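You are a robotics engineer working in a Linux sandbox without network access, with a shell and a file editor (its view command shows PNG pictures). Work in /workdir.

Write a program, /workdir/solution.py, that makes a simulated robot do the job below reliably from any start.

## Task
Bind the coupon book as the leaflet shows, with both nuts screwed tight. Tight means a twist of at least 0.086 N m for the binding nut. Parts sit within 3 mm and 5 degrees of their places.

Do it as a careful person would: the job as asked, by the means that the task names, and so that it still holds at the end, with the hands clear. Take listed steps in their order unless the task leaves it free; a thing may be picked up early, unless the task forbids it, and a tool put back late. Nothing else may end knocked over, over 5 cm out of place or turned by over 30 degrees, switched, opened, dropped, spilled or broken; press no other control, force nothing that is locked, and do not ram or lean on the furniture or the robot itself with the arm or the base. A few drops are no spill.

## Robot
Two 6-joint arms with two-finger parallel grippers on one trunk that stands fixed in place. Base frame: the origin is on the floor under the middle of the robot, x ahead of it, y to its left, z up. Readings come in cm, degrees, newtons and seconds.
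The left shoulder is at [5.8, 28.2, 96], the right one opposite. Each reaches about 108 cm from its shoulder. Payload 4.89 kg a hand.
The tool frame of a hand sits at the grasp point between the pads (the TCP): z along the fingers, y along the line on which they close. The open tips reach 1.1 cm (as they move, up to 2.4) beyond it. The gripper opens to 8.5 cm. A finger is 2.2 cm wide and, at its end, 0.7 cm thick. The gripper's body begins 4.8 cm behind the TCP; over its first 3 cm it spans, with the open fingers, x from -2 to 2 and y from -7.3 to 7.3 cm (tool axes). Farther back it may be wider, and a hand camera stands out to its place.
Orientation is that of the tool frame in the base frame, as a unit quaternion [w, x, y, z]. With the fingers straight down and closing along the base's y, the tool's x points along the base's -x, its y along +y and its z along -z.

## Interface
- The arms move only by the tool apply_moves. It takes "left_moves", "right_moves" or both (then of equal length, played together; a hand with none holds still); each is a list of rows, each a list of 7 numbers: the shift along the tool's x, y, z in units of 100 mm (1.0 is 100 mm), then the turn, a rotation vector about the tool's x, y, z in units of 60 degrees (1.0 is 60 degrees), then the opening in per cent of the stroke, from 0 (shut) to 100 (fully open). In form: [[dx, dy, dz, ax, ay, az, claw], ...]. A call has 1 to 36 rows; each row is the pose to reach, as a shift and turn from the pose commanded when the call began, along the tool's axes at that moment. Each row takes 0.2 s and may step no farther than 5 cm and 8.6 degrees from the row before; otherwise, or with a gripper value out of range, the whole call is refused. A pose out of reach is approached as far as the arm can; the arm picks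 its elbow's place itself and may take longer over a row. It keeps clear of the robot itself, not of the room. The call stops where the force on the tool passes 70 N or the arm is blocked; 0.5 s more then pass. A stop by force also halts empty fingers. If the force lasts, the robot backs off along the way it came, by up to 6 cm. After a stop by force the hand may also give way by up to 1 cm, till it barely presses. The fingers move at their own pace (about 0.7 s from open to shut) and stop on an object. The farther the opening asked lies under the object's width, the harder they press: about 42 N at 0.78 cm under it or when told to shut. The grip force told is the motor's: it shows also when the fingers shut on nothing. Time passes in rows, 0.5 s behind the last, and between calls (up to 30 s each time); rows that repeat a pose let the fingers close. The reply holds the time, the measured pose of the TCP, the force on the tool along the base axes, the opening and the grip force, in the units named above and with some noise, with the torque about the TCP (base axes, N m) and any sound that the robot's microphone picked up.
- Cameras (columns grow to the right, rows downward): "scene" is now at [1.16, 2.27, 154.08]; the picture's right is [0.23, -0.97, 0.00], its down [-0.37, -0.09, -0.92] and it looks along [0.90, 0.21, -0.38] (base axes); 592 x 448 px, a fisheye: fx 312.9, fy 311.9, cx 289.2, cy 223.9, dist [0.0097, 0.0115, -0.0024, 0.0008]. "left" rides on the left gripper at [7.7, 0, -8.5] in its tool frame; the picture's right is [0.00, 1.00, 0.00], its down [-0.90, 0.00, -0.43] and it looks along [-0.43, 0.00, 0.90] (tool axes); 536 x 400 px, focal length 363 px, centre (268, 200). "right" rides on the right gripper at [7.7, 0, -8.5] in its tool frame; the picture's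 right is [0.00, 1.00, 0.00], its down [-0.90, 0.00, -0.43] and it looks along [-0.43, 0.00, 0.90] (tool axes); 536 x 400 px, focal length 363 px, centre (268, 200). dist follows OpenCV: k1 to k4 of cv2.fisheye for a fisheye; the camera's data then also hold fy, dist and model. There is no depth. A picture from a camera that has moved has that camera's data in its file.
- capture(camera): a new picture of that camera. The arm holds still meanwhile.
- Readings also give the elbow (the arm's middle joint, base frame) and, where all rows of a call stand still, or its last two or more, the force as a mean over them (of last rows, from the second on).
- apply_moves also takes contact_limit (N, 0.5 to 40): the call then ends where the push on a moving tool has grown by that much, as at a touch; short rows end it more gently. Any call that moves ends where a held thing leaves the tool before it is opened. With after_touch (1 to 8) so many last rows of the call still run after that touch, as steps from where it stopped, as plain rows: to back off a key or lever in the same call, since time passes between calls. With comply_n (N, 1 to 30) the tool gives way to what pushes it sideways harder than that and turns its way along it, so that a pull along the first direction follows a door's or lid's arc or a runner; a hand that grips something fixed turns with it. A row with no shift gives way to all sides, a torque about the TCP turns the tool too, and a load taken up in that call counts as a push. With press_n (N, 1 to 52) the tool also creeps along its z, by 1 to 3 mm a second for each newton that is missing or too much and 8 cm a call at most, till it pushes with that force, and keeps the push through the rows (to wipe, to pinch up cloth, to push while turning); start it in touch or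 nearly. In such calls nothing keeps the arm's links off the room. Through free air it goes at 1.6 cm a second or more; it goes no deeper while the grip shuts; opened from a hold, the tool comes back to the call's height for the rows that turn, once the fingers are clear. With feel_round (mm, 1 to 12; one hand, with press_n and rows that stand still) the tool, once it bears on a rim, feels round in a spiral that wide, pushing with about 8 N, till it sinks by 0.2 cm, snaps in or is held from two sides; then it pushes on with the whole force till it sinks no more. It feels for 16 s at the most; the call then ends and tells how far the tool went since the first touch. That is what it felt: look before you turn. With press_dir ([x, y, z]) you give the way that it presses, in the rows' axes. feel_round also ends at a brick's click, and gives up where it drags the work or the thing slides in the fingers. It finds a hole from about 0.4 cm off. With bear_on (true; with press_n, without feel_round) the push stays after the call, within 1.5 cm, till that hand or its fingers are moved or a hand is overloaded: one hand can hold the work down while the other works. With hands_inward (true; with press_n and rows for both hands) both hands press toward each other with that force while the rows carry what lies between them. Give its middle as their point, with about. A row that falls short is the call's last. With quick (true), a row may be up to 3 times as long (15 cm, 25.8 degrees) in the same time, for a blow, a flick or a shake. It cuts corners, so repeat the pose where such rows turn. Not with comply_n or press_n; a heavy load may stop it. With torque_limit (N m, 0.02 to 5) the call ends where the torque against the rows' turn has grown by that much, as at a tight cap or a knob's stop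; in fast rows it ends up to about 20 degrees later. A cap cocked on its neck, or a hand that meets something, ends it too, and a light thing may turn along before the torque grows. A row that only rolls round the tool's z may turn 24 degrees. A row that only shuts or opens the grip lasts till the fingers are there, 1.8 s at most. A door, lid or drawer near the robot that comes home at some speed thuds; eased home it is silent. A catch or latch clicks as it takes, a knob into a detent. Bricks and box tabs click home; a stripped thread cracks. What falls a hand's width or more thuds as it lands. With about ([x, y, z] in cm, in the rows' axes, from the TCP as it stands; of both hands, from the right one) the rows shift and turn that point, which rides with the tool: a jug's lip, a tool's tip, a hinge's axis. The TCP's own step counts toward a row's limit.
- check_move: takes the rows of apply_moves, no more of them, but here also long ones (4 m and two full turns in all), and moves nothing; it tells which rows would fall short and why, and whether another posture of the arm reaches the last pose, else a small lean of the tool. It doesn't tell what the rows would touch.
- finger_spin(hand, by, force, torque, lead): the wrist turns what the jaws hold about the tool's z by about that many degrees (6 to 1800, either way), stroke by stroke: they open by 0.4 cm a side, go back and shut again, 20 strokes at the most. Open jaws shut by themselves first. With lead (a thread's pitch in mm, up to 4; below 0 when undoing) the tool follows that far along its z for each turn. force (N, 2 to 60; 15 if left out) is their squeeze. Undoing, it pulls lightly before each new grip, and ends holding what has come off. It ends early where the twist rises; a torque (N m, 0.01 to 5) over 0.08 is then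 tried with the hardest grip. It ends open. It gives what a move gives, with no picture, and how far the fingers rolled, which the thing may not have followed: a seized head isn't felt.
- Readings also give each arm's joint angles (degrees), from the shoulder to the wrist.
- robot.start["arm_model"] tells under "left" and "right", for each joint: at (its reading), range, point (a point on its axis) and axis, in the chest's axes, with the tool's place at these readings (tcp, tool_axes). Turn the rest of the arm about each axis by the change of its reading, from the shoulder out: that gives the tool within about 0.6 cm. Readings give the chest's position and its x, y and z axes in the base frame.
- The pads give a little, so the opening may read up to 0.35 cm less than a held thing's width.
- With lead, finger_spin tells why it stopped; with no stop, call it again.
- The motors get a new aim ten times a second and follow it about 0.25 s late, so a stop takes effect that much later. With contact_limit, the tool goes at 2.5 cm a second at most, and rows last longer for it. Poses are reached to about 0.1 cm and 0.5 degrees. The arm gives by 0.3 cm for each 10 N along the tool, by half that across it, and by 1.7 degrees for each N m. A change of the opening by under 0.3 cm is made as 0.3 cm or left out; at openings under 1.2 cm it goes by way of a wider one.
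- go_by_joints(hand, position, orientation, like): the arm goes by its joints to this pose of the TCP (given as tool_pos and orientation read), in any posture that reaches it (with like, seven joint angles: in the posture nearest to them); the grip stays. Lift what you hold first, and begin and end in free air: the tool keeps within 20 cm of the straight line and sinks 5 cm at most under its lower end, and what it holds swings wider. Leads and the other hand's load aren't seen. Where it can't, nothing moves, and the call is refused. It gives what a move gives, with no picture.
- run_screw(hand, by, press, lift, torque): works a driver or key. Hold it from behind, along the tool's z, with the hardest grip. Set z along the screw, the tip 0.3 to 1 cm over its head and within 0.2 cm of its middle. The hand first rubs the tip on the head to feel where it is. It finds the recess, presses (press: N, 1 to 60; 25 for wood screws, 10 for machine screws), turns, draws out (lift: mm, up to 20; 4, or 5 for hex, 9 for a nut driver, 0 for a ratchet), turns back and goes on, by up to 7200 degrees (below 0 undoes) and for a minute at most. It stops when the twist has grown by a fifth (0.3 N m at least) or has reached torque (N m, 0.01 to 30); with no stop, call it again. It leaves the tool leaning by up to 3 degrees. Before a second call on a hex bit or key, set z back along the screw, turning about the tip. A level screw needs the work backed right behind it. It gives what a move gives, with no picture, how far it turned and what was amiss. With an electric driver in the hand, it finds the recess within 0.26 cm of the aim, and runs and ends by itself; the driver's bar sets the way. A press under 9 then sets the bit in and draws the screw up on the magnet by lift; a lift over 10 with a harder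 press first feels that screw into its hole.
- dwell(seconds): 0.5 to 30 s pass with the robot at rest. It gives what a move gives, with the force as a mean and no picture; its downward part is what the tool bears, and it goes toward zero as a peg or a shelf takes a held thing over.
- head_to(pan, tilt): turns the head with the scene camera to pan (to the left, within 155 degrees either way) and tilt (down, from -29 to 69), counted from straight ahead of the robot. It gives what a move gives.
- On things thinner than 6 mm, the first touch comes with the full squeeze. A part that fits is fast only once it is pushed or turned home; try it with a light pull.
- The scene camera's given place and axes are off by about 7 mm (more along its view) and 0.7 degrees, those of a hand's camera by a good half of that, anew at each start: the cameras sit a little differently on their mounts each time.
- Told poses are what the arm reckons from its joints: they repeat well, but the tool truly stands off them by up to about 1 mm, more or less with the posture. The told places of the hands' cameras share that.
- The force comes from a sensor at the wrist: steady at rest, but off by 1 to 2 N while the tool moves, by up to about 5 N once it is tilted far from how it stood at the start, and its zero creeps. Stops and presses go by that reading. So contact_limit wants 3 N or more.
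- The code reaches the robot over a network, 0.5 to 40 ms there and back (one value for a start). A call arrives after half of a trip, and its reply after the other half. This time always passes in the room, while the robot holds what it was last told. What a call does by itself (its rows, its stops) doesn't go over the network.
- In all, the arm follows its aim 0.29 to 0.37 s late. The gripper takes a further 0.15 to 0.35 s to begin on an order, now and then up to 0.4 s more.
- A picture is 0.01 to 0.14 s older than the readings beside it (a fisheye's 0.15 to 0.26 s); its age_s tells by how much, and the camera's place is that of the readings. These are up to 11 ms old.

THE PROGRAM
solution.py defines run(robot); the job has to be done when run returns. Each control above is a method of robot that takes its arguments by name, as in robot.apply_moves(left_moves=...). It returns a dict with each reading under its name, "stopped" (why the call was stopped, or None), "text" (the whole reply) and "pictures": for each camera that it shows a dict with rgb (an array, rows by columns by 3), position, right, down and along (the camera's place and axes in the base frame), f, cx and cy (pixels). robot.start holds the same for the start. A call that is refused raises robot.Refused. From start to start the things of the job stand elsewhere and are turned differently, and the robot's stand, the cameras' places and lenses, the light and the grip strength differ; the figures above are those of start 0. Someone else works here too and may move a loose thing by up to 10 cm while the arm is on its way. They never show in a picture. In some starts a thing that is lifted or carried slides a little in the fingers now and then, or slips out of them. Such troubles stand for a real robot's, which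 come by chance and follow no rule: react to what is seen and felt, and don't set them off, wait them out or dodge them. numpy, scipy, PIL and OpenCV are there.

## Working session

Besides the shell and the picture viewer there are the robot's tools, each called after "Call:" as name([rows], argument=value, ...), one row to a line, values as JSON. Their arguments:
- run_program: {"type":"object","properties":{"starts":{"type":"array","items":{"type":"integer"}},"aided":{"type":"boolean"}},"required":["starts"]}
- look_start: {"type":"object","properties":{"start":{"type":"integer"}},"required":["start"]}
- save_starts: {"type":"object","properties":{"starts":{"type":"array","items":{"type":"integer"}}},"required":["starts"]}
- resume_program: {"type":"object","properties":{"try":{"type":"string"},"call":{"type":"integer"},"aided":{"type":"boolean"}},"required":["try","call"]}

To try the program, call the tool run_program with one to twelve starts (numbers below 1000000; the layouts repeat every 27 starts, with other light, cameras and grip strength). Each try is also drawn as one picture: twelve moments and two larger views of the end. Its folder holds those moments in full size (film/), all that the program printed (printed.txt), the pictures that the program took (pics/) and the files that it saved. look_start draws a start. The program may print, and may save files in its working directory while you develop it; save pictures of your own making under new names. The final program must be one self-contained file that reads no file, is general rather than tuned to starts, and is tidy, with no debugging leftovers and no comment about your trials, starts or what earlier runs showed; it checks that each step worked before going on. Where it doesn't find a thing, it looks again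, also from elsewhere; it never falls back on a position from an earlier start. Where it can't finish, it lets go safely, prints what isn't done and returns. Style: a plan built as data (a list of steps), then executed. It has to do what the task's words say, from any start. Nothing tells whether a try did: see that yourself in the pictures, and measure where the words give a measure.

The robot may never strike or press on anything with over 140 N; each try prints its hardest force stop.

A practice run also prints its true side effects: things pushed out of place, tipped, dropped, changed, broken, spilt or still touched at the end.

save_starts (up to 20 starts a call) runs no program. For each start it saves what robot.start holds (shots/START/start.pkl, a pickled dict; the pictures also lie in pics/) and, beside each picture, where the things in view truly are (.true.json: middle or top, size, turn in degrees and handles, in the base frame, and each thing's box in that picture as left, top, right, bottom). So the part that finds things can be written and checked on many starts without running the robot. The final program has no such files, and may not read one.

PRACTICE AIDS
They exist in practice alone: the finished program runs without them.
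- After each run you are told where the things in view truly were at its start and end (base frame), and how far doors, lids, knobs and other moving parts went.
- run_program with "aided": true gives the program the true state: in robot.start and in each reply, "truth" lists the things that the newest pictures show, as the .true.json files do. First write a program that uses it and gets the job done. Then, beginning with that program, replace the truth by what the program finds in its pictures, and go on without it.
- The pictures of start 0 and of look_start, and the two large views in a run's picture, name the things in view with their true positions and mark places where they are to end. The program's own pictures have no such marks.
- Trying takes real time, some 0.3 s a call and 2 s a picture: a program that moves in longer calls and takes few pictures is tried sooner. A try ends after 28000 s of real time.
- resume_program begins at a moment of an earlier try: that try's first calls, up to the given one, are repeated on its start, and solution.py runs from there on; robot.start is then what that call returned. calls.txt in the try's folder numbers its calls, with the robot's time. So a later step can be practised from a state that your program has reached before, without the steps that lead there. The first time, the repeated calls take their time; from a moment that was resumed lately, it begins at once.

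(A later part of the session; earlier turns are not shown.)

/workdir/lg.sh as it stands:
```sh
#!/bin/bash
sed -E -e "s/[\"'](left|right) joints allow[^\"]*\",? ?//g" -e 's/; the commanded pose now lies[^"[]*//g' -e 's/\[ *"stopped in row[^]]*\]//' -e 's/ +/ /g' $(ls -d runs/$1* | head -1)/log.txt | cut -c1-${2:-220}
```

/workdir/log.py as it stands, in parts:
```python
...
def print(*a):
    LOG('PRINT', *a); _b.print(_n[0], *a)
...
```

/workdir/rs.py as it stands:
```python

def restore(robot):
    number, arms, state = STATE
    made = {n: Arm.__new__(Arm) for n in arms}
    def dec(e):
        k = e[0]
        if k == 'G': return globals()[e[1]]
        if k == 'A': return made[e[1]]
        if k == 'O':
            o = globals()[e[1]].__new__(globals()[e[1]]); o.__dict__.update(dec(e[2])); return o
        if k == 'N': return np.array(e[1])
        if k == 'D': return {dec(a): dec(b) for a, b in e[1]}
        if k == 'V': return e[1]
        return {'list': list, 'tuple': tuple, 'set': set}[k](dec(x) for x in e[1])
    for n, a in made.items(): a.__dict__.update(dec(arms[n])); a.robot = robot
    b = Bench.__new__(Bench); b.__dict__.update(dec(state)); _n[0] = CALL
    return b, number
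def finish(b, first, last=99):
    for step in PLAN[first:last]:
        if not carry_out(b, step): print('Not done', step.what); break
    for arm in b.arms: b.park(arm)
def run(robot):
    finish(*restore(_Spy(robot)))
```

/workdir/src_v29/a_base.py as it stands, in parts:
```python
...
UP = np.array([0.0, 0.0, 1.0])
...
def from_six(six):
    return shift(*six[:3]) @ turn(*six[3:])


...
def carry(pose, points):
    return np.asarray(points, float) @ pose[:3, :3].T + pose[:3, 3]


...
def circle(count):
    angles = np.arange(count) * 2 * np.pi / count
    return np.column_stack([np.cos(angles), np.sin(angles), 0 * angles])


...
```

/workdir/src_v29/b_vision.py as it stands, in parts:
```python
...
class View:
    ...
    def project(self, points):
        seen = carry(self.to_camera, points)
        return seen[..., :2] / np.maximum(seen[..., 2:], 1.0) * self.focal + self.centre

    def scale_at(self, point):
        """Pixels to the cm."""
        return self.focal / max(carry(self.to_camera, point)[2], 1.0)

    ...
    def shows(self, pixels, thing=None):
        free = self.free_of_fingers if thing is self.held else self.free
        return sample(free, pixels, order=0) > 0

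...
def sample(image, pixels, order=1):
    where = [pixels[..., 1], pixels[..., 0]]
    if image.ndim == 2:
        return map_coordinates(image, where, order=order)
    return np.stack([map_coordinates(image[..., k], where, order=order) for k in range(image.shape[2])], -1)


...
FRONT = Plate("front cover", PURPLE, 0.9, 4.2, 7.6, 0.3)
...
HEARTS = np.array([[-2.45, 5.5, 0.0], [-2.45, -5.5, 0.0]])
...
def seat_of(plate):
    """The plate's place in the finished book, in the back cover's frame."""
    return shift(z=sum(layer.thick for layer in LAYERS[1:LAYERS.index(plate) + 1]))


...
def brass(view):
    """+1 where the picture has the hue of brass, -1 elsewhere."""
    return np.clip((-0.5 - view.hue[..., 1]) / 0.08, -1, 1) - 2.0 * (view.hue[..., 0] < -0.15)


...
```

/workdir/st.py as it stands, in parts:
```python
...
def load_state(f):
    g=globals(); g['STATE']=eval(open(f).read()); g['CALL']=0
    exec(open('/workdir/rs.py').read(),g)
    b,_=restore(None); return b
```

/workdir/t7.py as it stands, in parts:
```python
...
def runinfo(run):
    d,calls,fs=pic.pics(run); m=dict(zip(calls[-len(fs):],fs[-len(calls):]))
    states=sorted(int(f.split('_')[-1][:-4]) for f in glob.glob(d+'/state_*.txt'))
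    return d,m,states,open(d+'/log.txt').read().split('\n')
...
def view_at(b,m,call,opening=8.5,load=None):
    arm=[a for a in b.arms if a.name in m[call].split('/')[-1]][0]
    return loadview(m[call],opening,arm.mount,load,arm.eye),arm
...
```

```bash
cd /workdir && ls runs | tail -30; cat lg2.sh; cat pic.py; cat mont.py; cat t7.py; cat t12.py; cat resume.sh
```

```text
029_start125
029_start127
029_start130
029_start132
029_start133
029_start134
030_start0
030_start1
030_start10
030_start12
030_start15
030_start2
030_start26
030_start3
030_start4
030_start5
030_start7
030_start9
031_start0
031_start11
031_start13
031_start16
031_start17
031_start21
031_start22
031_start23
031_start26
031_start6
031_start8
031_start9
#!/bin/bash
# lg2.sh RUN from to [width]
./lg.sh $1 ${4:-150} | grep -v " odd " | awk -v a=$2 -v b=$3 '$1>=a && $1<=b' | sed -e 's/Trying to put.*posts://' -e 's/coupon //' -e 's/apply_moves//' -e 's/stopped in row \([0-9]*\) (\(.\)[a-z]* hand): the force on.*/\2 touch row \1/' -e 's/; the commanded.*//' | uniq -f1
import sys,glob,os
def pics(run):
    d=sorted(glob.glob('/workdir/runs/%s*'%run))[0]
    calls=[int(l.split()[0]) for l in open(d+'/calls.txt') if 'capture' in l]
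    fs=sorted(f for f in glob.glob(d+'/pics/*.png') if not os.path.basename(f).startswith('000'))
    fs.sort(key=lambda f:int(os.path.basename(f).split('_')[0]))
    return d,calls,fs
if __name__=='__main__':
    d,calls,fs=pics(sys.argv[1])
    m=dict(zip(calls[-len(fs):],fs[-len(calls):]))
    print(' '.join(m[int(c)] for c in sys.argv[2:]))
import sys,glob
from PIL import Image,ImageDraw
def mont(files,out,cols=3,scale=1,rot=False):
    ims=[Image.open(f).convert('RGB') for f in files]
    if rot: ims=[m.rotate(180) for m in ims]
    w=int(max(m.width for m in ims)*scale);h=int(max(m.height for m in ims)*scale)
    W=Image.new('RGB',(w*cols,h*((len(ims)+cols-1)//cols)))
    for i,m in enumerate(ims):
        m=m.resize((int(m.width*scale),int(m.height*scale)),Image.LANCZOS)
        ImageDraw.Draw(m).text((3,3),files[i].split('/')[-1],fill=(255,255,0))
        W.paste(m,(w*(i%cols),h*(i//cols)))
    W.save(out)
if __name__=='__main__':
    a=sys.argv
    mont(a[5:],a[1],int(a[2]),float(a[3]),a[4]=='r')
from st import *
import re, pic
def runinfo(run):
    d,calls,fs=pic.pics(run); m=dict(zip(calls[-len(fs):],fs[-len(calls):]))
    states=sorted(int(f.split('_')[-1][:-4]) for f in glob.glob(d+'/state_*.txt'))
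    return d,m,states,open(d+'/log.txt').read().split('\n')
def vec(s): return np.array([float(x) for x in s.split()])
def view_at(b,m,call,opening=8.5,load=None):
    arm=[a for a in b.arms if a.name in m[call].split('/')[-1]][0]
    return loadview(m[call],opening,arm.mount,load,arm.eye),arm
if __name__=='__main__':
  for run in sys.argv[1:]:
    d,m,states,log=runinfo(run)
    b=load_state(d+'/state_%d.txt'%states[1])
    for l in log:
        r=re.match(r'(\d+) is_seated (binding bar) (\w+) \[(.*)\]',l)
        if not r: continue
        call=int(r[1]); v,arm=view_at(b,m,call); book=from_six(vec(r[4]))
        seat=book@seat_of(BAR)
        f=best_fit(BAR,[v],[seat],(5,5,1,3,3,30),least=0.5)
        g=best_fit(BOUND,[v],[seat],(5,5,.2,.3,.3,30),least=0.3)
        h=best_fit(FRONT,[v],[book@seat_of(FRONT)],(5,5,.2,.3,.3,30),least=0.3)
        print(run,call,r[3],*( (round(f.quality,2),(carry(inverse(seat)@f.pose,HOLES)-HOLES).ravel()) if f else ('none',)),'bound',*((round(g.quality,2),to_six(inverse(seat)@g.pose)[[0,1,2,5]]) if g else ()))
from t7 import *
import time
for run,plate,six in (('030_start26',BAR,[84.89,-7.14,75.78,1.17,-35.67,3.5]),('030_start0',FRONT,[75.65,-9.95,75.96,-0.21,-15.62,-1]),('030_start1',GREEN,[75.25,-23.27,75.21,-0.62,-5.32,9.76]),('030_start12',BLUE,[84.55,-19.83,75.07,0.32,0.03,0.14]),('030_start4',YELLOW,[73.81,-0.42,74.95,-0.02,15.33,-0.58]),('030_start3',BLUE,[76.17,0.42,75.12,-0.08,-3.7,-0.21]),('030_start15',YELLOW,[73.81,-0.42,74.72,0,0,0])):
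    d,m,states,log=runinfo(run)
    b=load_state(d+'/state_%d.txt'%states[LAYERS.index(plate)])
    b.loose[plate]=from_six(np.array(six)); t=time.time(); w=way_clear(b,plate); t=time.time()-t
    g=choose_grip(b,plate,b.loose[plate])
    b.loose[plate]=levelled(shift(*w)@b.loose[plate],b.level+plate.thick); g2=choose_grip(b,plate,b.loose[plate])
    print(run,plate.name,b.top.name,w,round(t,1),g and g.style[1:],g2 and g2.style[1:],b.book[:2,3],[n.middle[:2] for n in b.nuts])
#!/bin/bash
# resume.sh RUN_DIR_PREFIX CALL [extra files]
cd /workdir; r=$1; c=$2; shift 2
(echo "inf = float('inf')"; echo "CALL = $c"; echo -n "STATE = "; cat runs/$r*/state_$c.txt; echo) > /tmp/state.py
./build.sh log.py /tmp/state.py rs.py "$@"
```

```bash
cd /workdir && for d in runs/031_*; do echo "== $d"; cut -c1-150 $d/printed.txt | head -24; done
```

```text
== runs/031_start0
94 Trying to put the yellow coupon on the posts: the posts are not where they were.
145 Trying to put the pink coupon on the posts: the pink coupon slipped out of the fingers.
159 Trying to put the pink coupon on the posts: the fingers missed the pink coupon.
225 Trying to put the binding bar on the posts: the binding bar slipped out of the fingers.
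240 Trying to put the binding bar on the posts: the fingers missed the binding bar.
309 Trying to screw the first nut tight: the binding nut slipped out of the fingers.
410 A nut is tight, with a twist of 0.185 N m.
507 A nut is tight, with a twist of 0.195 N m.
== runs/031_start11
74 Trying to put the green coupon on the posts: the green coupon slipped out of the fingers.
91 Trying to put the yellow coupon on the posts: the posts are not where they were.
144 Trying to put the pink coupon on the posts: the pink coupon slipped out of the fingers.
183 Trying to put the binding bar on the posts: the binding bar slipped out of the fingers.
229 Trying to screw the first nut tight: the binding nut slipped out of the fingers.
255 Trying to screw the first nut tight: the binding nut slipped out of the fingers.
274 Trying to screw the first nut tight: the binding nut slipped out of the fingers.
352 Trying to screw the first nut tight: the binding nut slipped out of the fingers.
517 A nut is tight, with a twist of 0.165 N m.
534 Trying to screw the second nut tight: the binding nut slipped out of the fingers.
655 A nut is tight, with a twist of 0.165 N m.
== runs/031_start13
117 Trying to put the pink coupon on the posts: the pink coupon slipped out of the fingers.
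211 Trying to screw the first nut tight: the binding nut slipped out of the fingers.
313 A nut is tight, with a twist of 0.215 N m.
329 Trying to screw the second nut tight: the binding nut slipped out of the fingers.
506 A nut is tight, with a twist of 0.195 N m.
== runs/031_start16
53 Trying to put the blue coupon on the posts: the blue coupon slipped out of the fingers.
206 Trying to put the binding bar on the posts: the binding bar slipped out of the fingers.
239 Trying to put the binding bar on the posts: the binding bar is not in sight.
268 Trying to put the binding bar on the posts: the binding bar is not in sight.
297 Trying to put the binding bar on the posts: the binding bar is not in sight.
326 Trying to put the binding bar on the posts: the binding bar is not in sight.
355 Trying to put the binding bar on the posts: the binding bar is not in sight.
384 Trying to put the binding bar on the posts: the binding bar is not in sight.
413 Trying to put the binding bar on the posts: the binding bar is not in sight.
442 Trying to put the binding bar on the posts: the binding bar is not in sight.
471 Trying to put the binding bar on the posts: the binding bar is not in sight.
474 Not done: put the binding bar on the posts; screw the first nut tight; screw the second nut tight; leave the book where it lay.
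== runs/031_start17
52 Trying to put the blue coupon on the posts: the blue coupon slipped out of the fingers.
114 Trying to put the yellow coupon on the posts: the posts are not where they were.
194 Trying to put the front cover on the posts: the posts are not where they were.
248 Trying to put the binding bar on the posts: the binding bar slipped out of the fingers.
379 A nut is tight, with a twist of 0.270 N m.
395 Trying to screw the second nut tight: the binding nut slipped out of the fingers.
497 A nut is tight, with a twist of 0.195 N m.
== runs/031_start21
75 Trying to put the green coupon on the posts: the green coupon slipped out of the fingers.
164 Trying to put the pink coupon on the posts: the pink coupon slipped out of the fingers.
198 Trying to put the pink coupon on the posts: the fingers missed the pink coupon.
284 Trying to screw the first nut tight: the fingers missed the binding nut.
309 Trying to screw the first nut tight: the binding nut slipped out of the fingers.
411 A nut is tight, with a twist of 0.195 N m.
427 Trying to screw the second nut tight: the binding nut slipped out of the fingers.
541 A nut is tight, with a twist of 0.190 N m.
== runs/031_start22
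118 Trying to put the pink coupon on the posts: the pink coupon slipped out of the fingers.
224 Trying to put the front cover on the posts: the front cover slipped out of the fingers.
238 Trying to put the front cover on the posts: the fingers missed the front cover.
408 A nut is tight, with a twist of 0.185 N m.
422 Trying to screw the second nut tight: the binding nut slipped out of the fingers.
534 A nut is tight, with a twist of 0.180 N m.
== runs/031_start23
100 Trying to put the yellow coupon on the posts: the yellow coupon slipped out of the fingers.
234 Trying to screw the first nut tight: the post is not where it was.
256 Trying to screw the first nut tight: the fingers missed the binding nut.
302 Trying to screw the first nut tight: the binding nut slipped out of the fingers.
405 A nut is tight, with a twist of 0.210 N m.
441 Trying to screw the second nut tight: the post is not where it was.
524 Trying to screw the second nut tight: no loose nut is in sight.
613 Trying to screw the second nut tight: no loose nut is in sight.
702 Trying to screw the second nut tight: no loose nut is in sight.
791 Trying to screw the second nut tight: no loose nut is in sight.
880 Trying to screw the second nut tight: no loose nut is in sight.
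969 Trying to screw the second nut tight: no loose nut is in sight.
1058 Trying to screw the second nut tight: no loose nut is in sight.
1147 Trying to screw the second nut tight: no loose nut is in sight.
1236 Trying to screw the second nut tight: no loose nut is in sight.
1239 Not done: screw the second nut tight; leave the book where it lay.
== runs/031_start26
74 Trying to put the green coupon on the posts: the green coupon slipped out of the fingers.
187 Trying to screw the first nut tight: the binding nut slipped out of the fingers.
198 Trying to screw the first nut tight: no hand can get at the nut.
221 Trying to screw the first nut tight: the binding nut slipped out of the fingers.
306 Trying to screw the first nut tight: no loose nut is in sight.
399 Trying to screw the first nut tight: no loose nut is in sight.
478 Trying to screw the first nut tight: no loose nut is in sight.
565 Trying to screw the first nut tight: no loose nut is in sight.
652 Trying to screw the first nut tight: no loose nut is in sight.
731 Trying to screw the first nut tight: no loose nut is in sight.
824 Trying to screw the first nut tight: no loose nut is in sight.
827 Not done: screw the first nut tight; screw the second nut tight; leave the book where it lay.
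== runs/031_start6
73 Trying to put the green coupon on the posts: the green coupon slipped out of the fingers.
114 Trying to put the yellow coupon on the posts: the posts are not where they were.
185 Trying to put the front cover on the posts: the front cover slipped out of the fingers.
219 Trying to put the front cover on the posts: the fingers missed the front cover.
261 Trying to put the binding bar on the posts: the binding bar slipped out of the fingers.
286 Trying to put the binding bar on the posts: the right hand was stopped on its way.
350 Trying to screw the first nut tight: the binding nut slipped out of the fingers.
453 A nut is tight, with a twist of 0.205 N m.
509 Trying to screw the second nut tight: the post is not where it was.
622 A nut is tight, with a twist of 0.200 N m.
== runs/031_start8
55 Trying to put the blue coupon on the posts: the blue coupon slipped out of the fingers.
116 Trying to put the blue coupon on the posts: the fingers missed the blue coupon.
132 Trying to put the green coupon on the posts: the posts are not where they were.
201 Trying to put the pink coupon on the posts: the pink coupon slipped out of the fingers.
288 Trying to put the binding bar on the posts: the binding bar slipped out of the fingers.
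419 A nut is tight, with a twist of 0.180 N m.
551 A nut is tight, with a twist of 0.185 N m.
== runs/031_start9
55 Trying to put the blue coupon on the posts: the blue coupon slipped out of the fingers.
94 Trying to put the green coupon on the posts: the green coupon slipped out of the fingers.
201 Trying to put the binding bar on the posts: the binding bar slipped out of the fingers.
329 A nut is tight, with a twist of 0.200 N m.
347 Trying to screw the second nut tight: the binding nut slipped out of the fingers.
526 A nut is tight, with a twist of 0.185 N m.
```

```bash
cd /workdir && ./lg2.sh 031_start23 400 470 170; echo; ./lg2.sh 031_start26 165 260 170; cat st.py
```

```text
405 hole_seen False [-0.07 0.01 1. ]
405 hole_seen False [ 0. -0. -1.]
405 hole_seen False [-0.07 0.01 1. ]
405 hole_seen False [ 0. -0. -1.]
405 see_nut True left [85.72 -0.03 77.44] [ 0. -0. 1.]
405 nut_height 0.04829961718068887
405 PRINT A nut is tight, with a twist of 0.210 N m.
405 FOOL [-1.3 6.4 0. ]
405 STEP screw the second nut tight 706.1
405 choose_post 1 right
412 hole_seen False [ 0.07 -0.02 1. ]
412 hole_seen False [-0. 0.01 -1. ]
412 hole_seen False [ 0.07 -0.02 1. ]
412 hole_seen False [-0. 0.01 -1. ]
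412 see_nut True right [ 97.07 -13.22 75.13] [0. 0. 1.]
412 straight_grip right None
412 righting_grip right [ 96.32 -13.22 77.2 ] [ 0. -20. 0.] -20.000140348601345
414 find_cap [-0. -0.03 0. ]
417 close_on [-0.02 0.01 0.06] 1.89 21.3 [-0.4 -0.4 3.2]
421 reply  737.2 r touch row 9
430 hole_seen False [0.01 0.07 1. ]
430 hole_seen False [-0.02 -0.05 -1. ]
430 hole_seen False [0.01 0.07 1. ]
430 hole_seen False [-0.02 -0.05 -1. ]
430 see_nut True right [ 90.73 -15.85 75.13] [-0. 0. 1.]
430 straight_grip right (array([ 90.73, -15.85, 77.38]), array([0., 0., 0.]))
432 find_cap [-0. -0.01 0. ]
435 close_on [-0. -0. -0.02] 1.89 21.4 [ 0.3 -0.6 0.3]
439 nut_slide -0.06883209320312864
439 measure_book False [ 84.41 1.39 74.79 -0. 0. -13.8 ] {0}
441 nut_slide -0.05493511073441182
441 measure_book False [ 84.41 1.39 74.79 -0. 0. -13.8 ] {0}
441 PRINT Trying to screw the second nut tight: the post is not where it was.
445 DROP binding nut 3 7 21 [ 83.94 -10.98 81.11 6.11 10.87 -60.67]
450 find_cap [0.06 0.04 0. ]
450 find_cap None
450 measure_book True [85.74 -4.97 74.79 -0. 0. -0.47] {0}
450 choose_post 1 right
452 see_nut False right [ 84.17 -11.38 74.49] [0. 0. 1.]

169 is_seated binding bar True [90.77 -4.73 74.91 -0. -0. 0.26]
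169 STEP screw the first nut tight 299.7
169 choose_post 1 right
175 hole_seen False [-0.06 -0.06 1. ]
175 hole_seen False [ 0.01 0.06 -1. ]
175 hole_seen False [-0.06 -0.06 1. ]
175 hole_seen False [ 0.01 0.06 -1. ]
175 see_nut True right [82.9 -6.26 75.2 ] [-0. 0. 1.]
175 straight_grip right (array([82.9 , -6.26, 77.45]), array([0., 0., 0.]))
177 find_cap [ 0.03 -0.01 0. ]
180 close_on [-0. 0.04 -0.02] 1.89 17.4 [0.3 0.1 0.3]
184 nut_slide 0.29050643482978866
187 DROP binding nut 2 1 4 [ 88.53 -14.37 81.95 15.49 15.82 -89.02]
187 PRINT Trying to screw the first nut tight: the binding nut slipped out of the fingers.
192 find_cap None
192 measure_book True [90.77 -4.71 74.87 0. -0. 0.23] set()
192 choose_post 1 right
198 hole_seen False [0.02 0.01 1. ]
198 hole_seen False [-0.03 0.09 -1. ]
198 hole_seen False [0.02 0.01 1. ]
198 hole_seen False [-0.03 0.09 -1. ]
198 see_nut True right [ 88.52 -13.61 75.23] [-0. 0. 1.]
198 straight_grip right None
198 PRINT Trying to screw the first nut tight: no hand can get at the nut.
203 find_cap None
203 measure_book True [90.79 -4.72 74.87 0. -0. 0.25] set()
203 choose_post 1 right
209 hole_seen False [-0.05 0. 1. ]
209 hole_seen False [ 0.01 0.02 -1. ]
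209 hole_seen False [-0.05 0. 1. ]
209 hole_seen False [ 0.01 0.02 -1. ]
209 see_nut True right [ 91.21 -14.97 75.21] [-0. 0. 1.]
209 straight_grip right (array([ 91.21, -14.97, 77.46]), array([-45., 0., 0.]))
211 find_cap [0.01 0.02 0. ]
214 close_on [-0.02 -0.03 0.01] 1.81 17.6 [0.3 0.2 0.3]
218 nut_slide -0.0001541057152950505
218 find_cap None
218 measure_book True [90.75 -4.75 74.86 0. -0. 0.2 ] set()
221 DROP binding nut 2 4 22 [ 90.73 -13.78 81.54 13.75 10.56 -17.19]
221 PRINT Trying to screw the first nut tight: the binding nut slipped out of the fingers.
226 find_cap None
226 measure_book True [90.75 -4.71 74.87 0. -0. 0.25] set()
226 choose_post 1 right
232 see_nut False right [ 90.61 -13.21 74.56] [0. 0. 1.]
240 see_nut False right [ 90.65 -13.3 75.16] [0. 0. 1.]
from dev import *
inf=float('inf'); _n=[0]
def load_state(f):
    g=globals(); g['STATE']=eval(open(f).read()); g['CALL']=0
    exec(open('/workdir/rs.py').read(),g)
    b,_=restore(None); return b
```

```bash
cd /workdir && grep -n capture runs/031_start23/calls.txt | awk '{print $1}' | sed 's/.*://' | tr '\n' ' ' | cut -c1-900; echo; grep -n capture runs/031_start26/calls.txt | awk '{print $1}' | sed 's/.*://' | tr '\n' ' ' | cut -c1-600; python3 mont.py v/a.png 3 1 n $(python3 pic.py 031_start23 450 452 454) $(python3 pic.py 031_start26 184 194 232)
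```

```text
4 6 8 11 13 15 17 20 22 24 29 32 34 36 40 42 47 49 52 54 56 62 65 70 72 75 77 79 81 87 90 95 97 105 107 109 116 118 120 122 125 127 129 131 136 138 141 143 149 151 153 158 160 163 165 167 169 175 178 183 185 188 190 196 199 204 206 209 211 217 219 221 223 225 232 234 245 247 249 251 253 261 263 265 267 269 271 273 285 287 289 292 299 307 309 311 313 315 323 399 401 403 405 408 410 412 414 426 428 430 432 439 441 450 452 454 457 459 461 464 466 468 471 473 475 478 480 482 485 487 489 492 494 496 499 501 503 506 508 510 513 515 517 520 522 524 529 532 534 536 539 541 543 546 548 550 553 555 557 560 562 564 567 569 571 574 576 578 581 583 585 588 590 592 595 597 599 602 604 606 609 611 613 618 621 623 625 628 630 632 635 637 639 642 644 646 649 651 653 656 658 660 663 665 667 670 672 674 677 679 681 684 686 688 691 693 695 698 700 702 707 710 712 714 717 719 721 724 726 728 731 733 735 738 

4 6 8 11 13 15 17 20 22 24 29 32 34 36 40 42 47 49 52 54 60 63 68 70 79 82 87 89 92 94 100 103 108 110 113 115 121 124 129 131 134 136 140 146 150 155 158 161 163 169 171 173 175 177 184 192 194 196 198 203 205 207 209 211 218 226 228 230 232 234 236 238 240 242 245 247 249 252 254 256 259 261 263 266 268 270 272 274 276 278 281 283 285 288 290 292 295 297 299 302 304 306 311 314 316 318 321 323 325 327 329 331 333 335 337 339 341 344 346 348 351 353 355 358 360 362 365 367 369 372 374 376 379 381 383 385 387 389 391 393 395 397 399 404 406 408 410 412 414 416 418 420 423 425 427 430 432 434 4
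```

View /workdir/v/a.png

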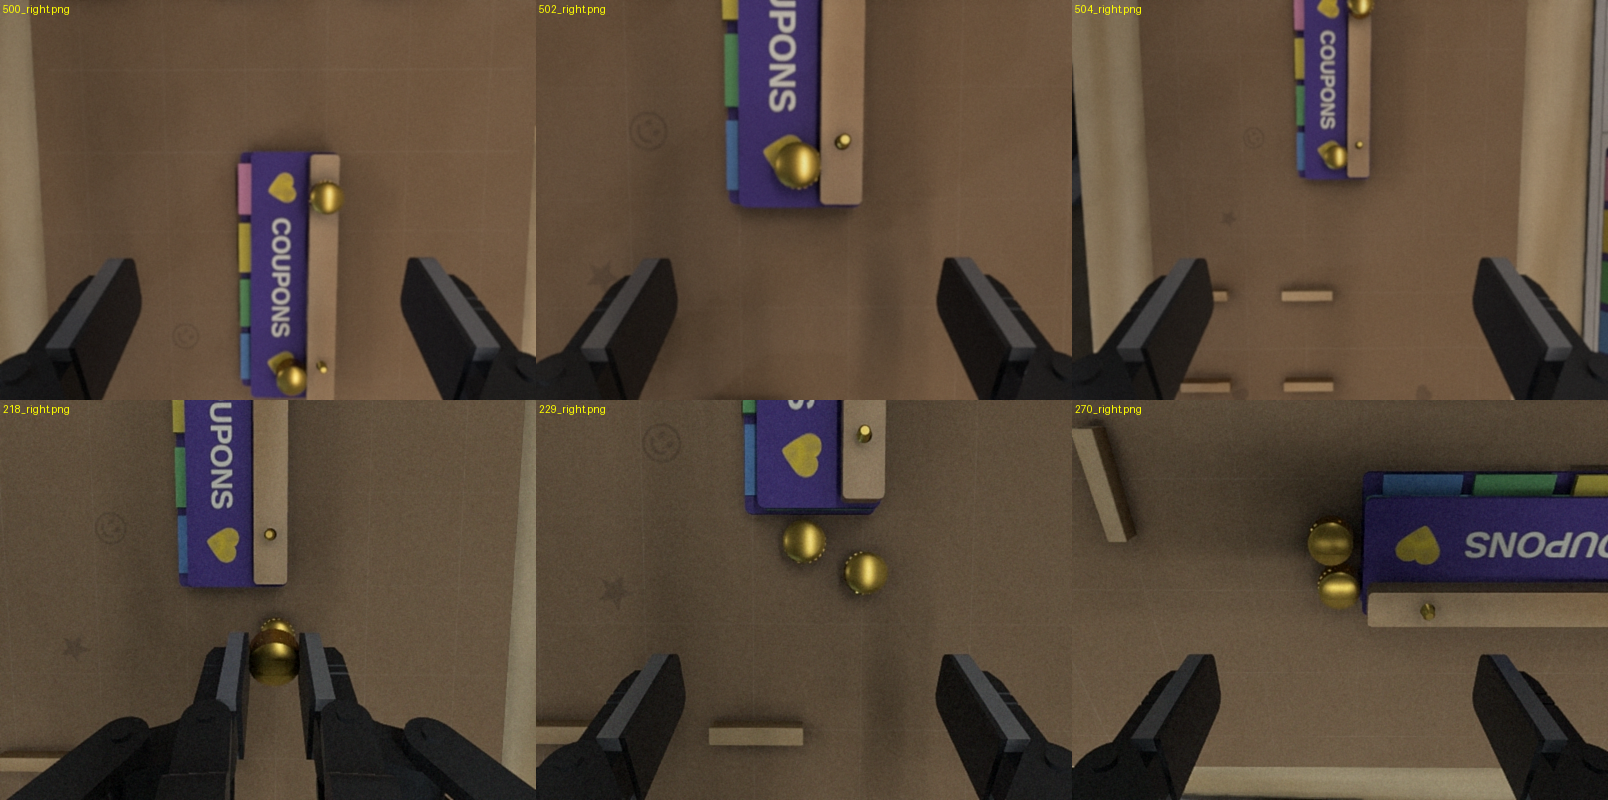

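```bash
cd /workdir && for d in runs/030_*; do echo "== $d"; cut -c1-150 $d/printed.txt | sed -e 's/Trying to put.*posts://' | uniq -f1 -c | head -12; done; for r in 031_start0 031_start6 031_start8 031_start16 031_start21 031_start22 031_start11 031_start13 031_start17 031_start9; do echo "== $r"; grep -E "way_clear|drag_clear|DROP (binding bar|front|blue|green|yellow|pink)" runs/$r/log.txt | cut -c1-140; done
```

```text
== runs/030_start0
      1 52  the blue coupon slipped out of the fingers.
      1 66  the fingers missed the blue coupon.
      1 108  the green coupon slipped out of the fingers.
      1 194  the front cover slipped out of the fingers.
      7 211  the fingers missed the front cover.
      1 292 Not done: put the front cover on the posts; put the binding bar on the posts.
== runs/030_start1
      1 71  the green coupon slipped out of the fingers.
      1 86  the fingers missed the green coupon.
      1 106  the posts are not where they were.
      2 124  no hand can get at the green coupon.
      2 157  the posts are not where they were.
      1 224  the yellow coupon slipped out of the fingers.
== runs/030_start10
      1 51  the blue coupon slipped out of the fingers.
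      1 113  the yellow coupon slipped out of the fingers.
      1 149  the front cover slipped out of the fingers.
== runs/030_start12
      2 51  the blue coupon slipped out of the fingers.
      1 132  the fingers missed the blue coupon.
      1 193  the blue coupon slipped out of the fingers.
      1 214  the fingers missed the blue coupon.
      1 368  the front cover slipped out of the fingers.
      1 409  the binding bar slipped out of the fingers.
== runs/030_start15
      1 74  the green coupon slipped out of the fingers.
      1 89  the yellow coupon slipped out of the fingers.
      1 101  the fingers missed the yellow coupon.
      1 184  the binding bar slipped out of the fingers.
== runs/030_start2
      1 52  the blue coupon slipped out of the fingers.
      1 67  the fingers missed the blue coupon.
      1 157  the pink coupon slipped out of the fingers.
      1 196  the binding bar slipped out of the fingers.
== runs/030_start26
      1 74  the green coupon slipped out of the fingers.
      1 153  the binding bar slipped out of the fingers.
      7 172  no hand can get at the binding bar.
      1 333 Not done: put the binding bar on the posts.
== runs/030_start3
      1 50  the blue coupon slipped out of the fingers.
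      3 64  the fingers missed the blue coupon.
      1 132  the green coupon slipped out of the fingers.
      1 245  the binding bar slipped out of the fingers.
== runs/030_start4
      1 52  the blue coupon slipped out of the fingers.
      1 92  the green coupon slipped out of the fingers.
      1 106  the fingers missed the green coupon.
      1 123  the green coupon slipped out of the fingers.
      2 137  the fingers missed the green coupon.
      1 191  the yellow coupon slipped out of the fingers.
      2 205  the fingers missed the yellow coupon.
      1 231  the yellow coupon slipped out of the fingers.
      1 246  the fingers missed the yellow coupon.
      1 332  the binding bar slipped out of the fingers.
== runs/030_start5
      1 50  the blue coupon slipped out of the fingers.
      1 88  the green coupon slipped out of the fingers.
      1 130  the yellow coupon slipped out of the fingers.
      1 216  the binding bar slipped out of the fingers.
== runs/030_start7
      1 77  the green coupon slipped out of the fingers.
      1 121  the yellow coupon slipped out of the fingers.
      1 161  the pink coupon slipped out of the fingers.
      1 228  the binding bar caught on a post.
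== runs/030_start9
      1 53  the blue coupon slipped out of the fingers.
      1 67  the fingers missed the blue coupon.
      1 104  the green coupon slipped out of the fingers.
      2 195  the posts are not where they were.
      1 265  the binding bar slipped out of the fingers.
== 031_start0
145 DROP pink coupon 2 1 5 [ 75.85 -17.56  83.95  -1.95   0.48  -0.  ]
251 way_clear binding bar [-1.5 -1.5  0. ] [ 86.11 -32.88  75.57  -1.47   4.23  28.66]
271 drag_clear binding bar [ 86.12 -32.85  75.46   0.86  -4.08  28.66]
== 031_start6
73 DROP green coupon 1 10 12 [80.35 -2.66 85.12  0.08  0.16  0.07]
185 DROP front cover 2 1 5 [81.31  2.68 84.49  0.31  0.62  0.08]
194 way_clear front cover [-4.5  0.   0. ] [ 80.91   2.75  75.98  -0.08 -16.73  -0.61]
213 drag_clear front cover [ 80.94   2.71  75.98   0.25 -15.44  -0.63]
261 DROP binding bar 2 2 4 [83.21 -1.38 82.08  0.25 -0.4  -0.02]
270 way_clear binding bar [-6.  0.  0.] [83.32 -1.45 76.87  0.19 -1.17 -0.47]
== 031_start8
55 DROP blue coupon 3 1 4 [85.61 -9.84 78.51 -0.09  0.07 -0.51]
201 DROP pink coupon 1 8 12 [ 81.37 -15.19  84.11   0.02   0.12   0.61]
210 way_clear pink coupon [-1.5 -1.5  0. ] [ 81.35 -15.41  75.57   1.32  -9.45   0.37]
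230 drag_clear pink coupon [ 81.34 -15.43  75.56   1.25  -9.14   0.44]
288 DROP binding bar 2 4 6 [  81.96  -13.32   84.26    0.03   -0.26 -179.1 ]
== 031_start16
53 DROP blue coupon 2 3 5 [ 88.38 -16.73  80.94   0.2   -0.18  -0.2 ]
62 way_clear blue coupon [-6.  3.  0.] [ 88.42 -16.88  75.03   0.26  -0.21  -0.55]
83 drag_clear blue coupon [ 87.22 -16.24  75.17   0.36  -5.26  -0.54]
206 DROP binding bar 1 19 22 [  86.04  -21.55   83.54   -0.82   -0.16 -127.88]
215 way_clear binding bar [-1.5 -1.5  0. ] [  85.88  -21.49   76.7     8.01   -8.98 -128.31]
== 031_start21
75 DROP green coupon 1 10 14 [ 67.74 -18.83  85.36   0.03   0.02 -11.97]
88 way_clear green coupon [3. 3. 0.] [ 66.56 -18.67  75.74  -0.73 -14.74  -5.66]
108 drag_clear green coupon [ 66.65 -18.6   75.75  -0.85 -14.86  -5.58]
164 DROP pink coupon 1 9 11 [ 75.37 -22.9   85.76   0.05   0.21   0.13]
173 way_clear pink coupon [-1.5 -1.5  0. ] [ 75.3  -23.06  75.49   0.46  -9.31   0.23]
193 drag_clear pink coupon [ 75.27 -23.08  75.52   0.41  -9.44   0.16]
== 031_start22
118 DROP pink coupon 3 1 4 [ 80.74 -19.89  78.35  -0.02   0.06  -0.31]
169 way_clear pink coupon [-9.  0.  0.] [ 80.31 -19.86  77.35   0.12 -26.16   1.6 ]
192 drag_clear pink coupon [ 80.33 -19.88  77.31  -0.49 -23.58   1.49]
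224 DROP front cover 1 11 15 [ 75.5  -20.63  84.93   0.06   0.29  -0.76]
== 031_start11
74 DROP green coupon 3 1 4 [80.71 -4.98 78.5   0.06  0.08 -0.77]
144 DROP pink coupon 3 2 4 [80.76 -4.92 77.79 -0.27 -0.05 -0.36]
183 DROP binding bar 1 20 22 [ 75.94  -5.2   86.82   0.04  -0.22 179.64]
== 031_start13
117 DROP pink coupon 1 1 11 [ 82.85 -28.99  80.53  -0.23   1.28  -0.47]
== 031_start17
52 DROP blue coupon 1 6 11 [75.92 -2.37 84.1  -0.33  0.06 -0.18]
248 DROP binding bar 1 8 15 [ 79.54 -22.39  83.02   0.23   0.01   1.51]
== 031_start9
55 DROP blue coupon 2 3 5 [ 88.29 -16.77  81.05   0.16  -0.13  -0.64]
94 DROP green coupon 1 4 11 [ 82.02 -27.27  82.53   0.02   1.92  -0.62]
201 DROP binding bar 1 10 17 [ 87.82 -17.53  84.23   0.44  -0.38  28.94]
```

```bash
cd /workdir && cat rs.py dev.py; ls runs/031_start23 runs/031_start26 runs/030_start26 | head -70; sed -n 444,452p runs/031_start23/calls.txt | cut -c1-120; sed -n 220,227p runs/031_start26/calls.txt | cut -c1-120; ./lg2.sh 030_start26 140 175
```

```text
def restore(robot):
    number, arms, state = STATE
    made = {n: Arm.__new__(Arm) for n in arms}
    def dec(e):
        k = e[0]
        if k == 'G': return globals()[e[1]]
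        if k == 'A': return made[e[1]]
        if k == 'O':
            o = globals()[e[1]].__new__(globals()[e[1]]); o.__dict__.update(dec(e[2])); return o
        if k == 'N': return np.array(e[1])
        if k == 'D': return {dec(a): dec(b) for a, b in e[1]}
        if k == 'V': return e[1]
        return {'list': list, 'tuple': tuple, 'set': set}[k](dec(x) for x in e[1])
    for n, a in made.items(): a.__dict__.update(dec(arms[n])); a.robot = robot
    b = Bench.__new__(Bench); b.__dict__.update(dec(state)); _n[0] = CALL
    return b, number
def finish(b, first, last=99):
    for step in PLAN[first:last]:
        if not carry_out(b, step): print('Not done', step.what); break
    for arm in b.arms: b.park(arm)
def run(robot):
    finish(*restore(_Spy(robot)))
import glob,json,pickle,sys,time
exec(''.join(open(f).read() for f in sorted(glob.glob('/workdir/src/*.py'))))
np.set_printoptions(precision=2,suppress=True,linewidth=170)
def loadview(f,opening=8.5,mount=np.eye(4),load=None,eye=None):
    c=json.load(open(f[:-3]+'json')); c['rgb']=cv2.imread(f)[...,::-1].copy()
    if eye is None:
        eye=np.eye(4); eye[:3,:3]=np.array([[0,1,0],[-.9028,0,-.4302],[-.4302,0,.9028]]).T; eye[:3,3]=7.76,0,-8.5
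    return View(c,mount,told_pose(c)@inverse(eye),opening,load)
def draw(v,fits=(),s=1):
    im=np.clip(v.rgb,0,255).astype(np.uint8)[...,::-1].copy()
    im[(cv2.morphologyEx(v.free,cv2.MORPH_GRADIENT,np.ones((2,2),np.uint8))>0)]=(255,255,0)
    im=cv2.resize(im,None,fx=s,fy=s,interpolation=cv2.INTER_CUBIC)
    for f in fits:
        for e in f.edges:
            if e.view is not v: continue
            for p,m in zip(v.project(carry(f.pose,e.points)),e.misses(f.pose)):
                cv2.circle(im,tuple(np.round(((p+.5)*s-.5)*16).astype(int)),16,(0,255,0) if abs(m)<.9 else (0,0,255),-1,cv2.LINE_AA,4)
    return im
def grid(ims,cols,out='/workdir/v/a.png'):
    ims=list(ims); ims+=[ims[0]*0]*(-len(ims)%cols)
    cv2.imwrite(out,np.vstack([np.hstack(ims[i:i+cols]) for i in range(0,len(ims),cols)]))
def truth(s):
    th={}
    for k in (s%27,s%27+27):
        for c in ['scene','left','right']:
            try: d=json.load(open(f'/workdir/shots/{k}/pics/000_{c}.true.json'))
            except: continue
            for t in d['things']: th.setdefault((t['name'],tuple(np.round(t['centre'][:2]))),t)
    return list(th.values())
PL=[BACK,BLUE,GREEN,YELLOW,PINK,FRONT,BAR]
def truepose(s,p):
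    T={t['name']:t for t in truth(s)}
    if p is BACK: return shift(*np.add(T['blue coupon']['centre'],[4.4,-21.5,-.7]))
    t=T[p.name]; return shift(*t['centre'][:2],(74.6 if p is BAR else 75.5)+p.thick)@turn(z=t['yaw']+90)@shift((p.fore_at(p.tab or 0)-p.spine)/2)
def eyes(s):
    st=pickle.load(open(f'/workdir/shots/{s}/start.pkl','rb'))
    class R: start=st
    return {h:Arm(R,h).eye for h in ('left','right')}
runs/030_start26:
calls.txt
film
film.png
log.txt
pics
printed.txt
solution.py
state_0.txt
state_100.txt
state_121.txt
state_142.txt
state_40.txt
state_60.txt
state_79.txt

runs/031_start23:
calls.txt
film
film.png
log.txt
pics
printed.txt
solution.py
state_0.txt
state_149.txt
state_175.txt
state_196.txt
state_217.txt
state_40.txt
state_405.txt
state_62.txt
state_87.txt

runs/031_start26:
calls.txt
film
film.png
log.txt
pics
printed.txt
solution.py
state_0.txt
state_100.txt
state_121.txt
state_146.txt
state_169.txt
state_40.txt
state_60.txt
state_79.txt
444 774.9 s apply_moves
445 776.9 s apply_moves
446 778.8 s apply_moves
447 780.0 s apply_moves
448 781.7 s apply_moves
449 783.9 s apply_moves
450 783.9 s capture
451 786.3 s apply_moves
452 786.3 s capture
220 380.3 s apply_moves
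221 382.4 s apply_moves
222 384.5 s apply_moves
223 385.8 s apply_moves
224 387.5 s apply_moves
225 389.8 s apply_moves
226 389.9 s capture
227 392.0 s apply_moves
142 is_seated front cover True [90.68 -4.81 74.84 -0. -0. -0.31]
142 STEP put the binding bar on the posts 251.3
142 choose_grip binding bar ('right', (1, 15, 1.8, 0), False)
145 see_plate binding bar True [74.89 -4.7 75.57 0.45 -0.79 29.2 ]
148 close_on [ 0.05 0.02 -0.01] 1.6 16.3 [0.7 0.4 0.8]
150 see_load [1.38 0. 2.33] [74.9 -4.7 79.95 1. -0.62 29.19] 1.6 16.2 [ 0.4 0.1 -0.1]
153 DROP binding bar 1 5 9 [84.09 -7.17 83.65 -0.1 -0.1 5.66]
153 PRINT  the binding bar slipped out of the fingers.
158 is_seated binding bar False [90.68 -4.81 74.84 -0. -0. -0.31]
160 measure_book True [90.69 -4.77 74.92 0. -0. -0.21] set()
160 is_seated binding bar False [90.69 -4.77 74.92 0. -0. -0.21]
160 choose_grip binding bar None
162 see_plate binding bar True [ 84.26 -8.18 75.11 8.76 -89.22 -3. ]
162 choose_grip binding bar None
164 see_plate binding bar True [ 84.89 -7.14 75.78 1.17 -35.67 3.5 ]
164 choose_grip binding bar ('right', (-1, 15, 4.5, 6), True)
167 see_plate binding bar False [ 84.89 -7.14 75.78 1.17 -35.67 3.5 ]
170 see_plate binding bar True [ 84.89 -7.18 75.78 1.23 -35.88 3.48]
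170 choose_grip binding bar None
172 see_plate binding bar True [ 84.89 -7.17 75.8 1.16 -36.47 3.47]
172 PRINT  no hand can get at the binding bar.
```

```bash
cd /workdir && python3 mont.py v/a.png 3 1 n $(python3 pic.py 030_start26 158 162 164) $(python3 pic.py 031_start16 211 213 215 2>/dev/null || echo); grep capture runs/031_start16/calls.txt | awk '$1>200 && $1<245 {printf "%s ", $1}'
```

```text
203 211 213 215 221 223 226 228 230 233 235 237 239 244 
```

View /workdir/v/a.png

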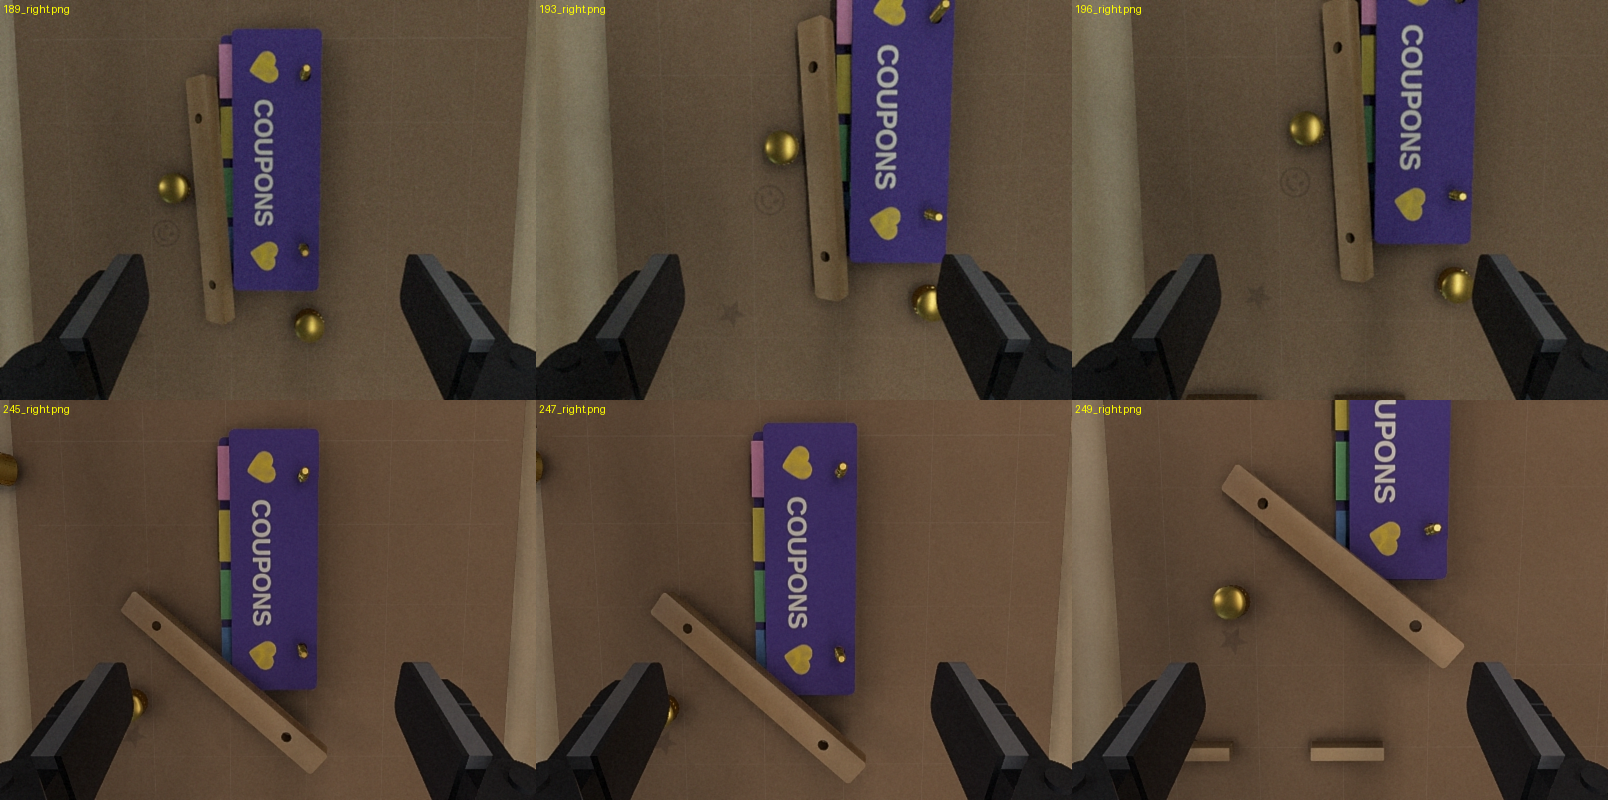

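```bash
cd /workdir && cat > t13.py <<'EOF'
from t7 import *
def thick(v):
    p=((brass(v)>0)*v.free).astype(np.uint8)
    p=cv2.morphologyEx(p,cv2.MORPH_CLOSE,np.ones((3,3)))
    return cv2.distanceTransform(p,cv2.DIST_L2,5)
def near(v,D,pt,r=0.7):
    px=v.project(pt+np.vstack([np.zeros(3)]+[k*circle(16) for k in (0.15,0.3,0.5,r)]))
    if not v.shows(v.project(pt+1.3*circle(8))).all(): return None
    return sample(D,px).max()/v.scale_at(pt)
for run in ['029_start%d'%s for s in (108,115,116,119,121,122,125,127,130,132,133,134)]:
    d,m,states,log=runinfo(run)
    b=load_state(d+'/state_%d.txt'%states[1])
    H=[];N=[]
    for c in m:
        if c>30: continue
        v,arm=view_at(b,m,c); D=thick(v)
        H+=[near(v,D,h) for h in carry(b.loose[FRONT],HEARTS)]
        N+=[near(v,D,n.middle) for n in b.nuts]
    b=load_state(d+'/state_%d.txt'%states[7]); v,arm=view_at(b,m,states[7]); D=thick(v)
    H2=[near(v,D,h) for h in carry(b.book@seat_of(FRONT),HEARTS)]
    f=lambda L:np.array([x for x in L if x is not None])
    print(run,'hearts',f(H),f(H2),'nuts',f(N))
d,m,states,log=runinfo('031_start23'); b=load_state(d+'/state_405.txt'); b.book=from_six(np.array([85.74,-4.97,74.79,0,0,-.47]))
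for c in [c for c in m if 450<=c<=500]:
    v,arm=view_at(b,m,c); D=thick(v); print(c,[near(v,D,h,1.2) for h in carry(b.book@seat_of(FRONT),HEARTS)+.6*UP])
EOF
python3 t13.py
```

```text
029_start108 hearts [0.54 0.51 0.53 0.54] [0.57 0.55] nuts [0.83 0.87 0.88 0.86 0.83]
029_start115 hearts [0.52 0.52 0.52 0.54] [0.58 0.55] nuts [0.51 0.88 0.87 0.88 0.86]
029_start116 hearts [0.56 0.51 0.51 0.52 0.53] [0.57 0.54] nuts [0.94 0.91 0.92]
029_start119 hearts [0.52 0.53 0.51 0.54 0.49] [0.55 0.56] nuts [0.92 0.82 0.87 0.83 0.9  0.95]
029_start121 hearts [0.52 0.51 0.51 0.51 0.52] [0.57 0.57] nuts [0.88 0.83 0.9  0.89]
029_start122 hearts [0.52 0.51 0.52 0.52 0.5 ] [0.57 0.56] nuts [0.81 0.81 0.77 0.82]
029_start125 hearts [0.54 0.55 0.52 0.52 0.52] [0.58 0.55] nuts [0.87 0.81 0.84]
029_start127 hearts [0.52 0.53 0.52 0.53] [0.57 0.55] nuts [0.85 0.89 0.84 0.89]
029_start130 hearts [0.51 0.53 0.54 0.57] [0.55 0.57] nuts [0.86 0.9  0.82]
029_start132 hearts [0.53 0.51 0.51 0.53 0.54] [0.58 0.54] nuts [0.91 0.88 0.85 0.91 0.93]
029_start133 hearts [0.52 0.54 0.53 0.51] [0.55 0.54] nuts [0.85 0.86 0.87 0.83 0.9 ]
029_start134 hearts [0.52 0.51 0.53] [0.57 0.56] nuts [0.83 0.81 0.88 0.88]
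450 [np.float64(0.5539684948509753), np.float64(0.6522578818691638)]
452 [None, np.float64(0.6074749072958538)]
454 [None, np.float64(0.7028970097477462)]
457 [None, None]
459 [np.float64(0.5200323837901863), None]
461 [np.float64(0.5430948514038725), np.float64(0.5547293676771168)]
464 [None, None]
466 [None, None]
468 [None, np.float64(0.6743930851442912)]
471 [None, None]
473 [np.float64(0.5320590986817603), None]
475 [np.float64(0.5292256248786303), np.float64(0.5701568366243015)]
478 [None, None]
480 [None, None]
482 [None, np.float64(0.5544785202662286)]
485 [None, None]
487 [None, None]
489 [np.float64(0.4988049659181282), None]
492 [None, None]
494 [None, None]
496 [np.float64(0.5095731945873624), np.float64(0.6294212831964893)]
499 [None, None]
```

```bash
cd /workdir && cat > t14.py <<'EOF'
from t7 import *
ims=[]
def crop(v,pt):
    c=np.round(v.project(pt)).astype(int); s=int(3*v.scale_at(pt))
    out=[]
    for im in (np.clip(v.rgb*1.5,0,255)[...,::-1], np.dstack([(brass(v)>0)*255]*3), np.dstack([np.clip(128-v.hue[...,1]*128,0,255)]*3)):
        im=cv2.copyMakeBorder(im.astype(np.uint8),200,200,200,200,0)[c[1]+200-s:c[1]+200+s,c[0]+200-s:c[0]+200+s]
        out.append(cv2.resize(im,(260,260),interpolation=cv2.INTER_NEAREST))
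    return np.vstack(out)
d,m,states,log=runinfo('031_start23'); b=load_state(d+'/state_405.txt'); b.book=from_six(np.array([85.74,-4.97,74.79,0,0,-.47]))
for c in (450,452,454,461):
    v,arm=view_at(b,m,c); ims.append(crop(v,carry(b.book@seat_of(FRONT),HEARTS)[1]))
d,m,states,log=runinfo('031_start26'); b=load_state(d+'/state_169.txt')
for c in (228,232):
    v,arm=view_at(b,m,c); ims.append(crop(v,np.array([90,-13.5,75.2])))
cv2.imwrite('v/a.png',np.hstack(ims))
EOF
python3 t14.py
```

```text
(no output)
```

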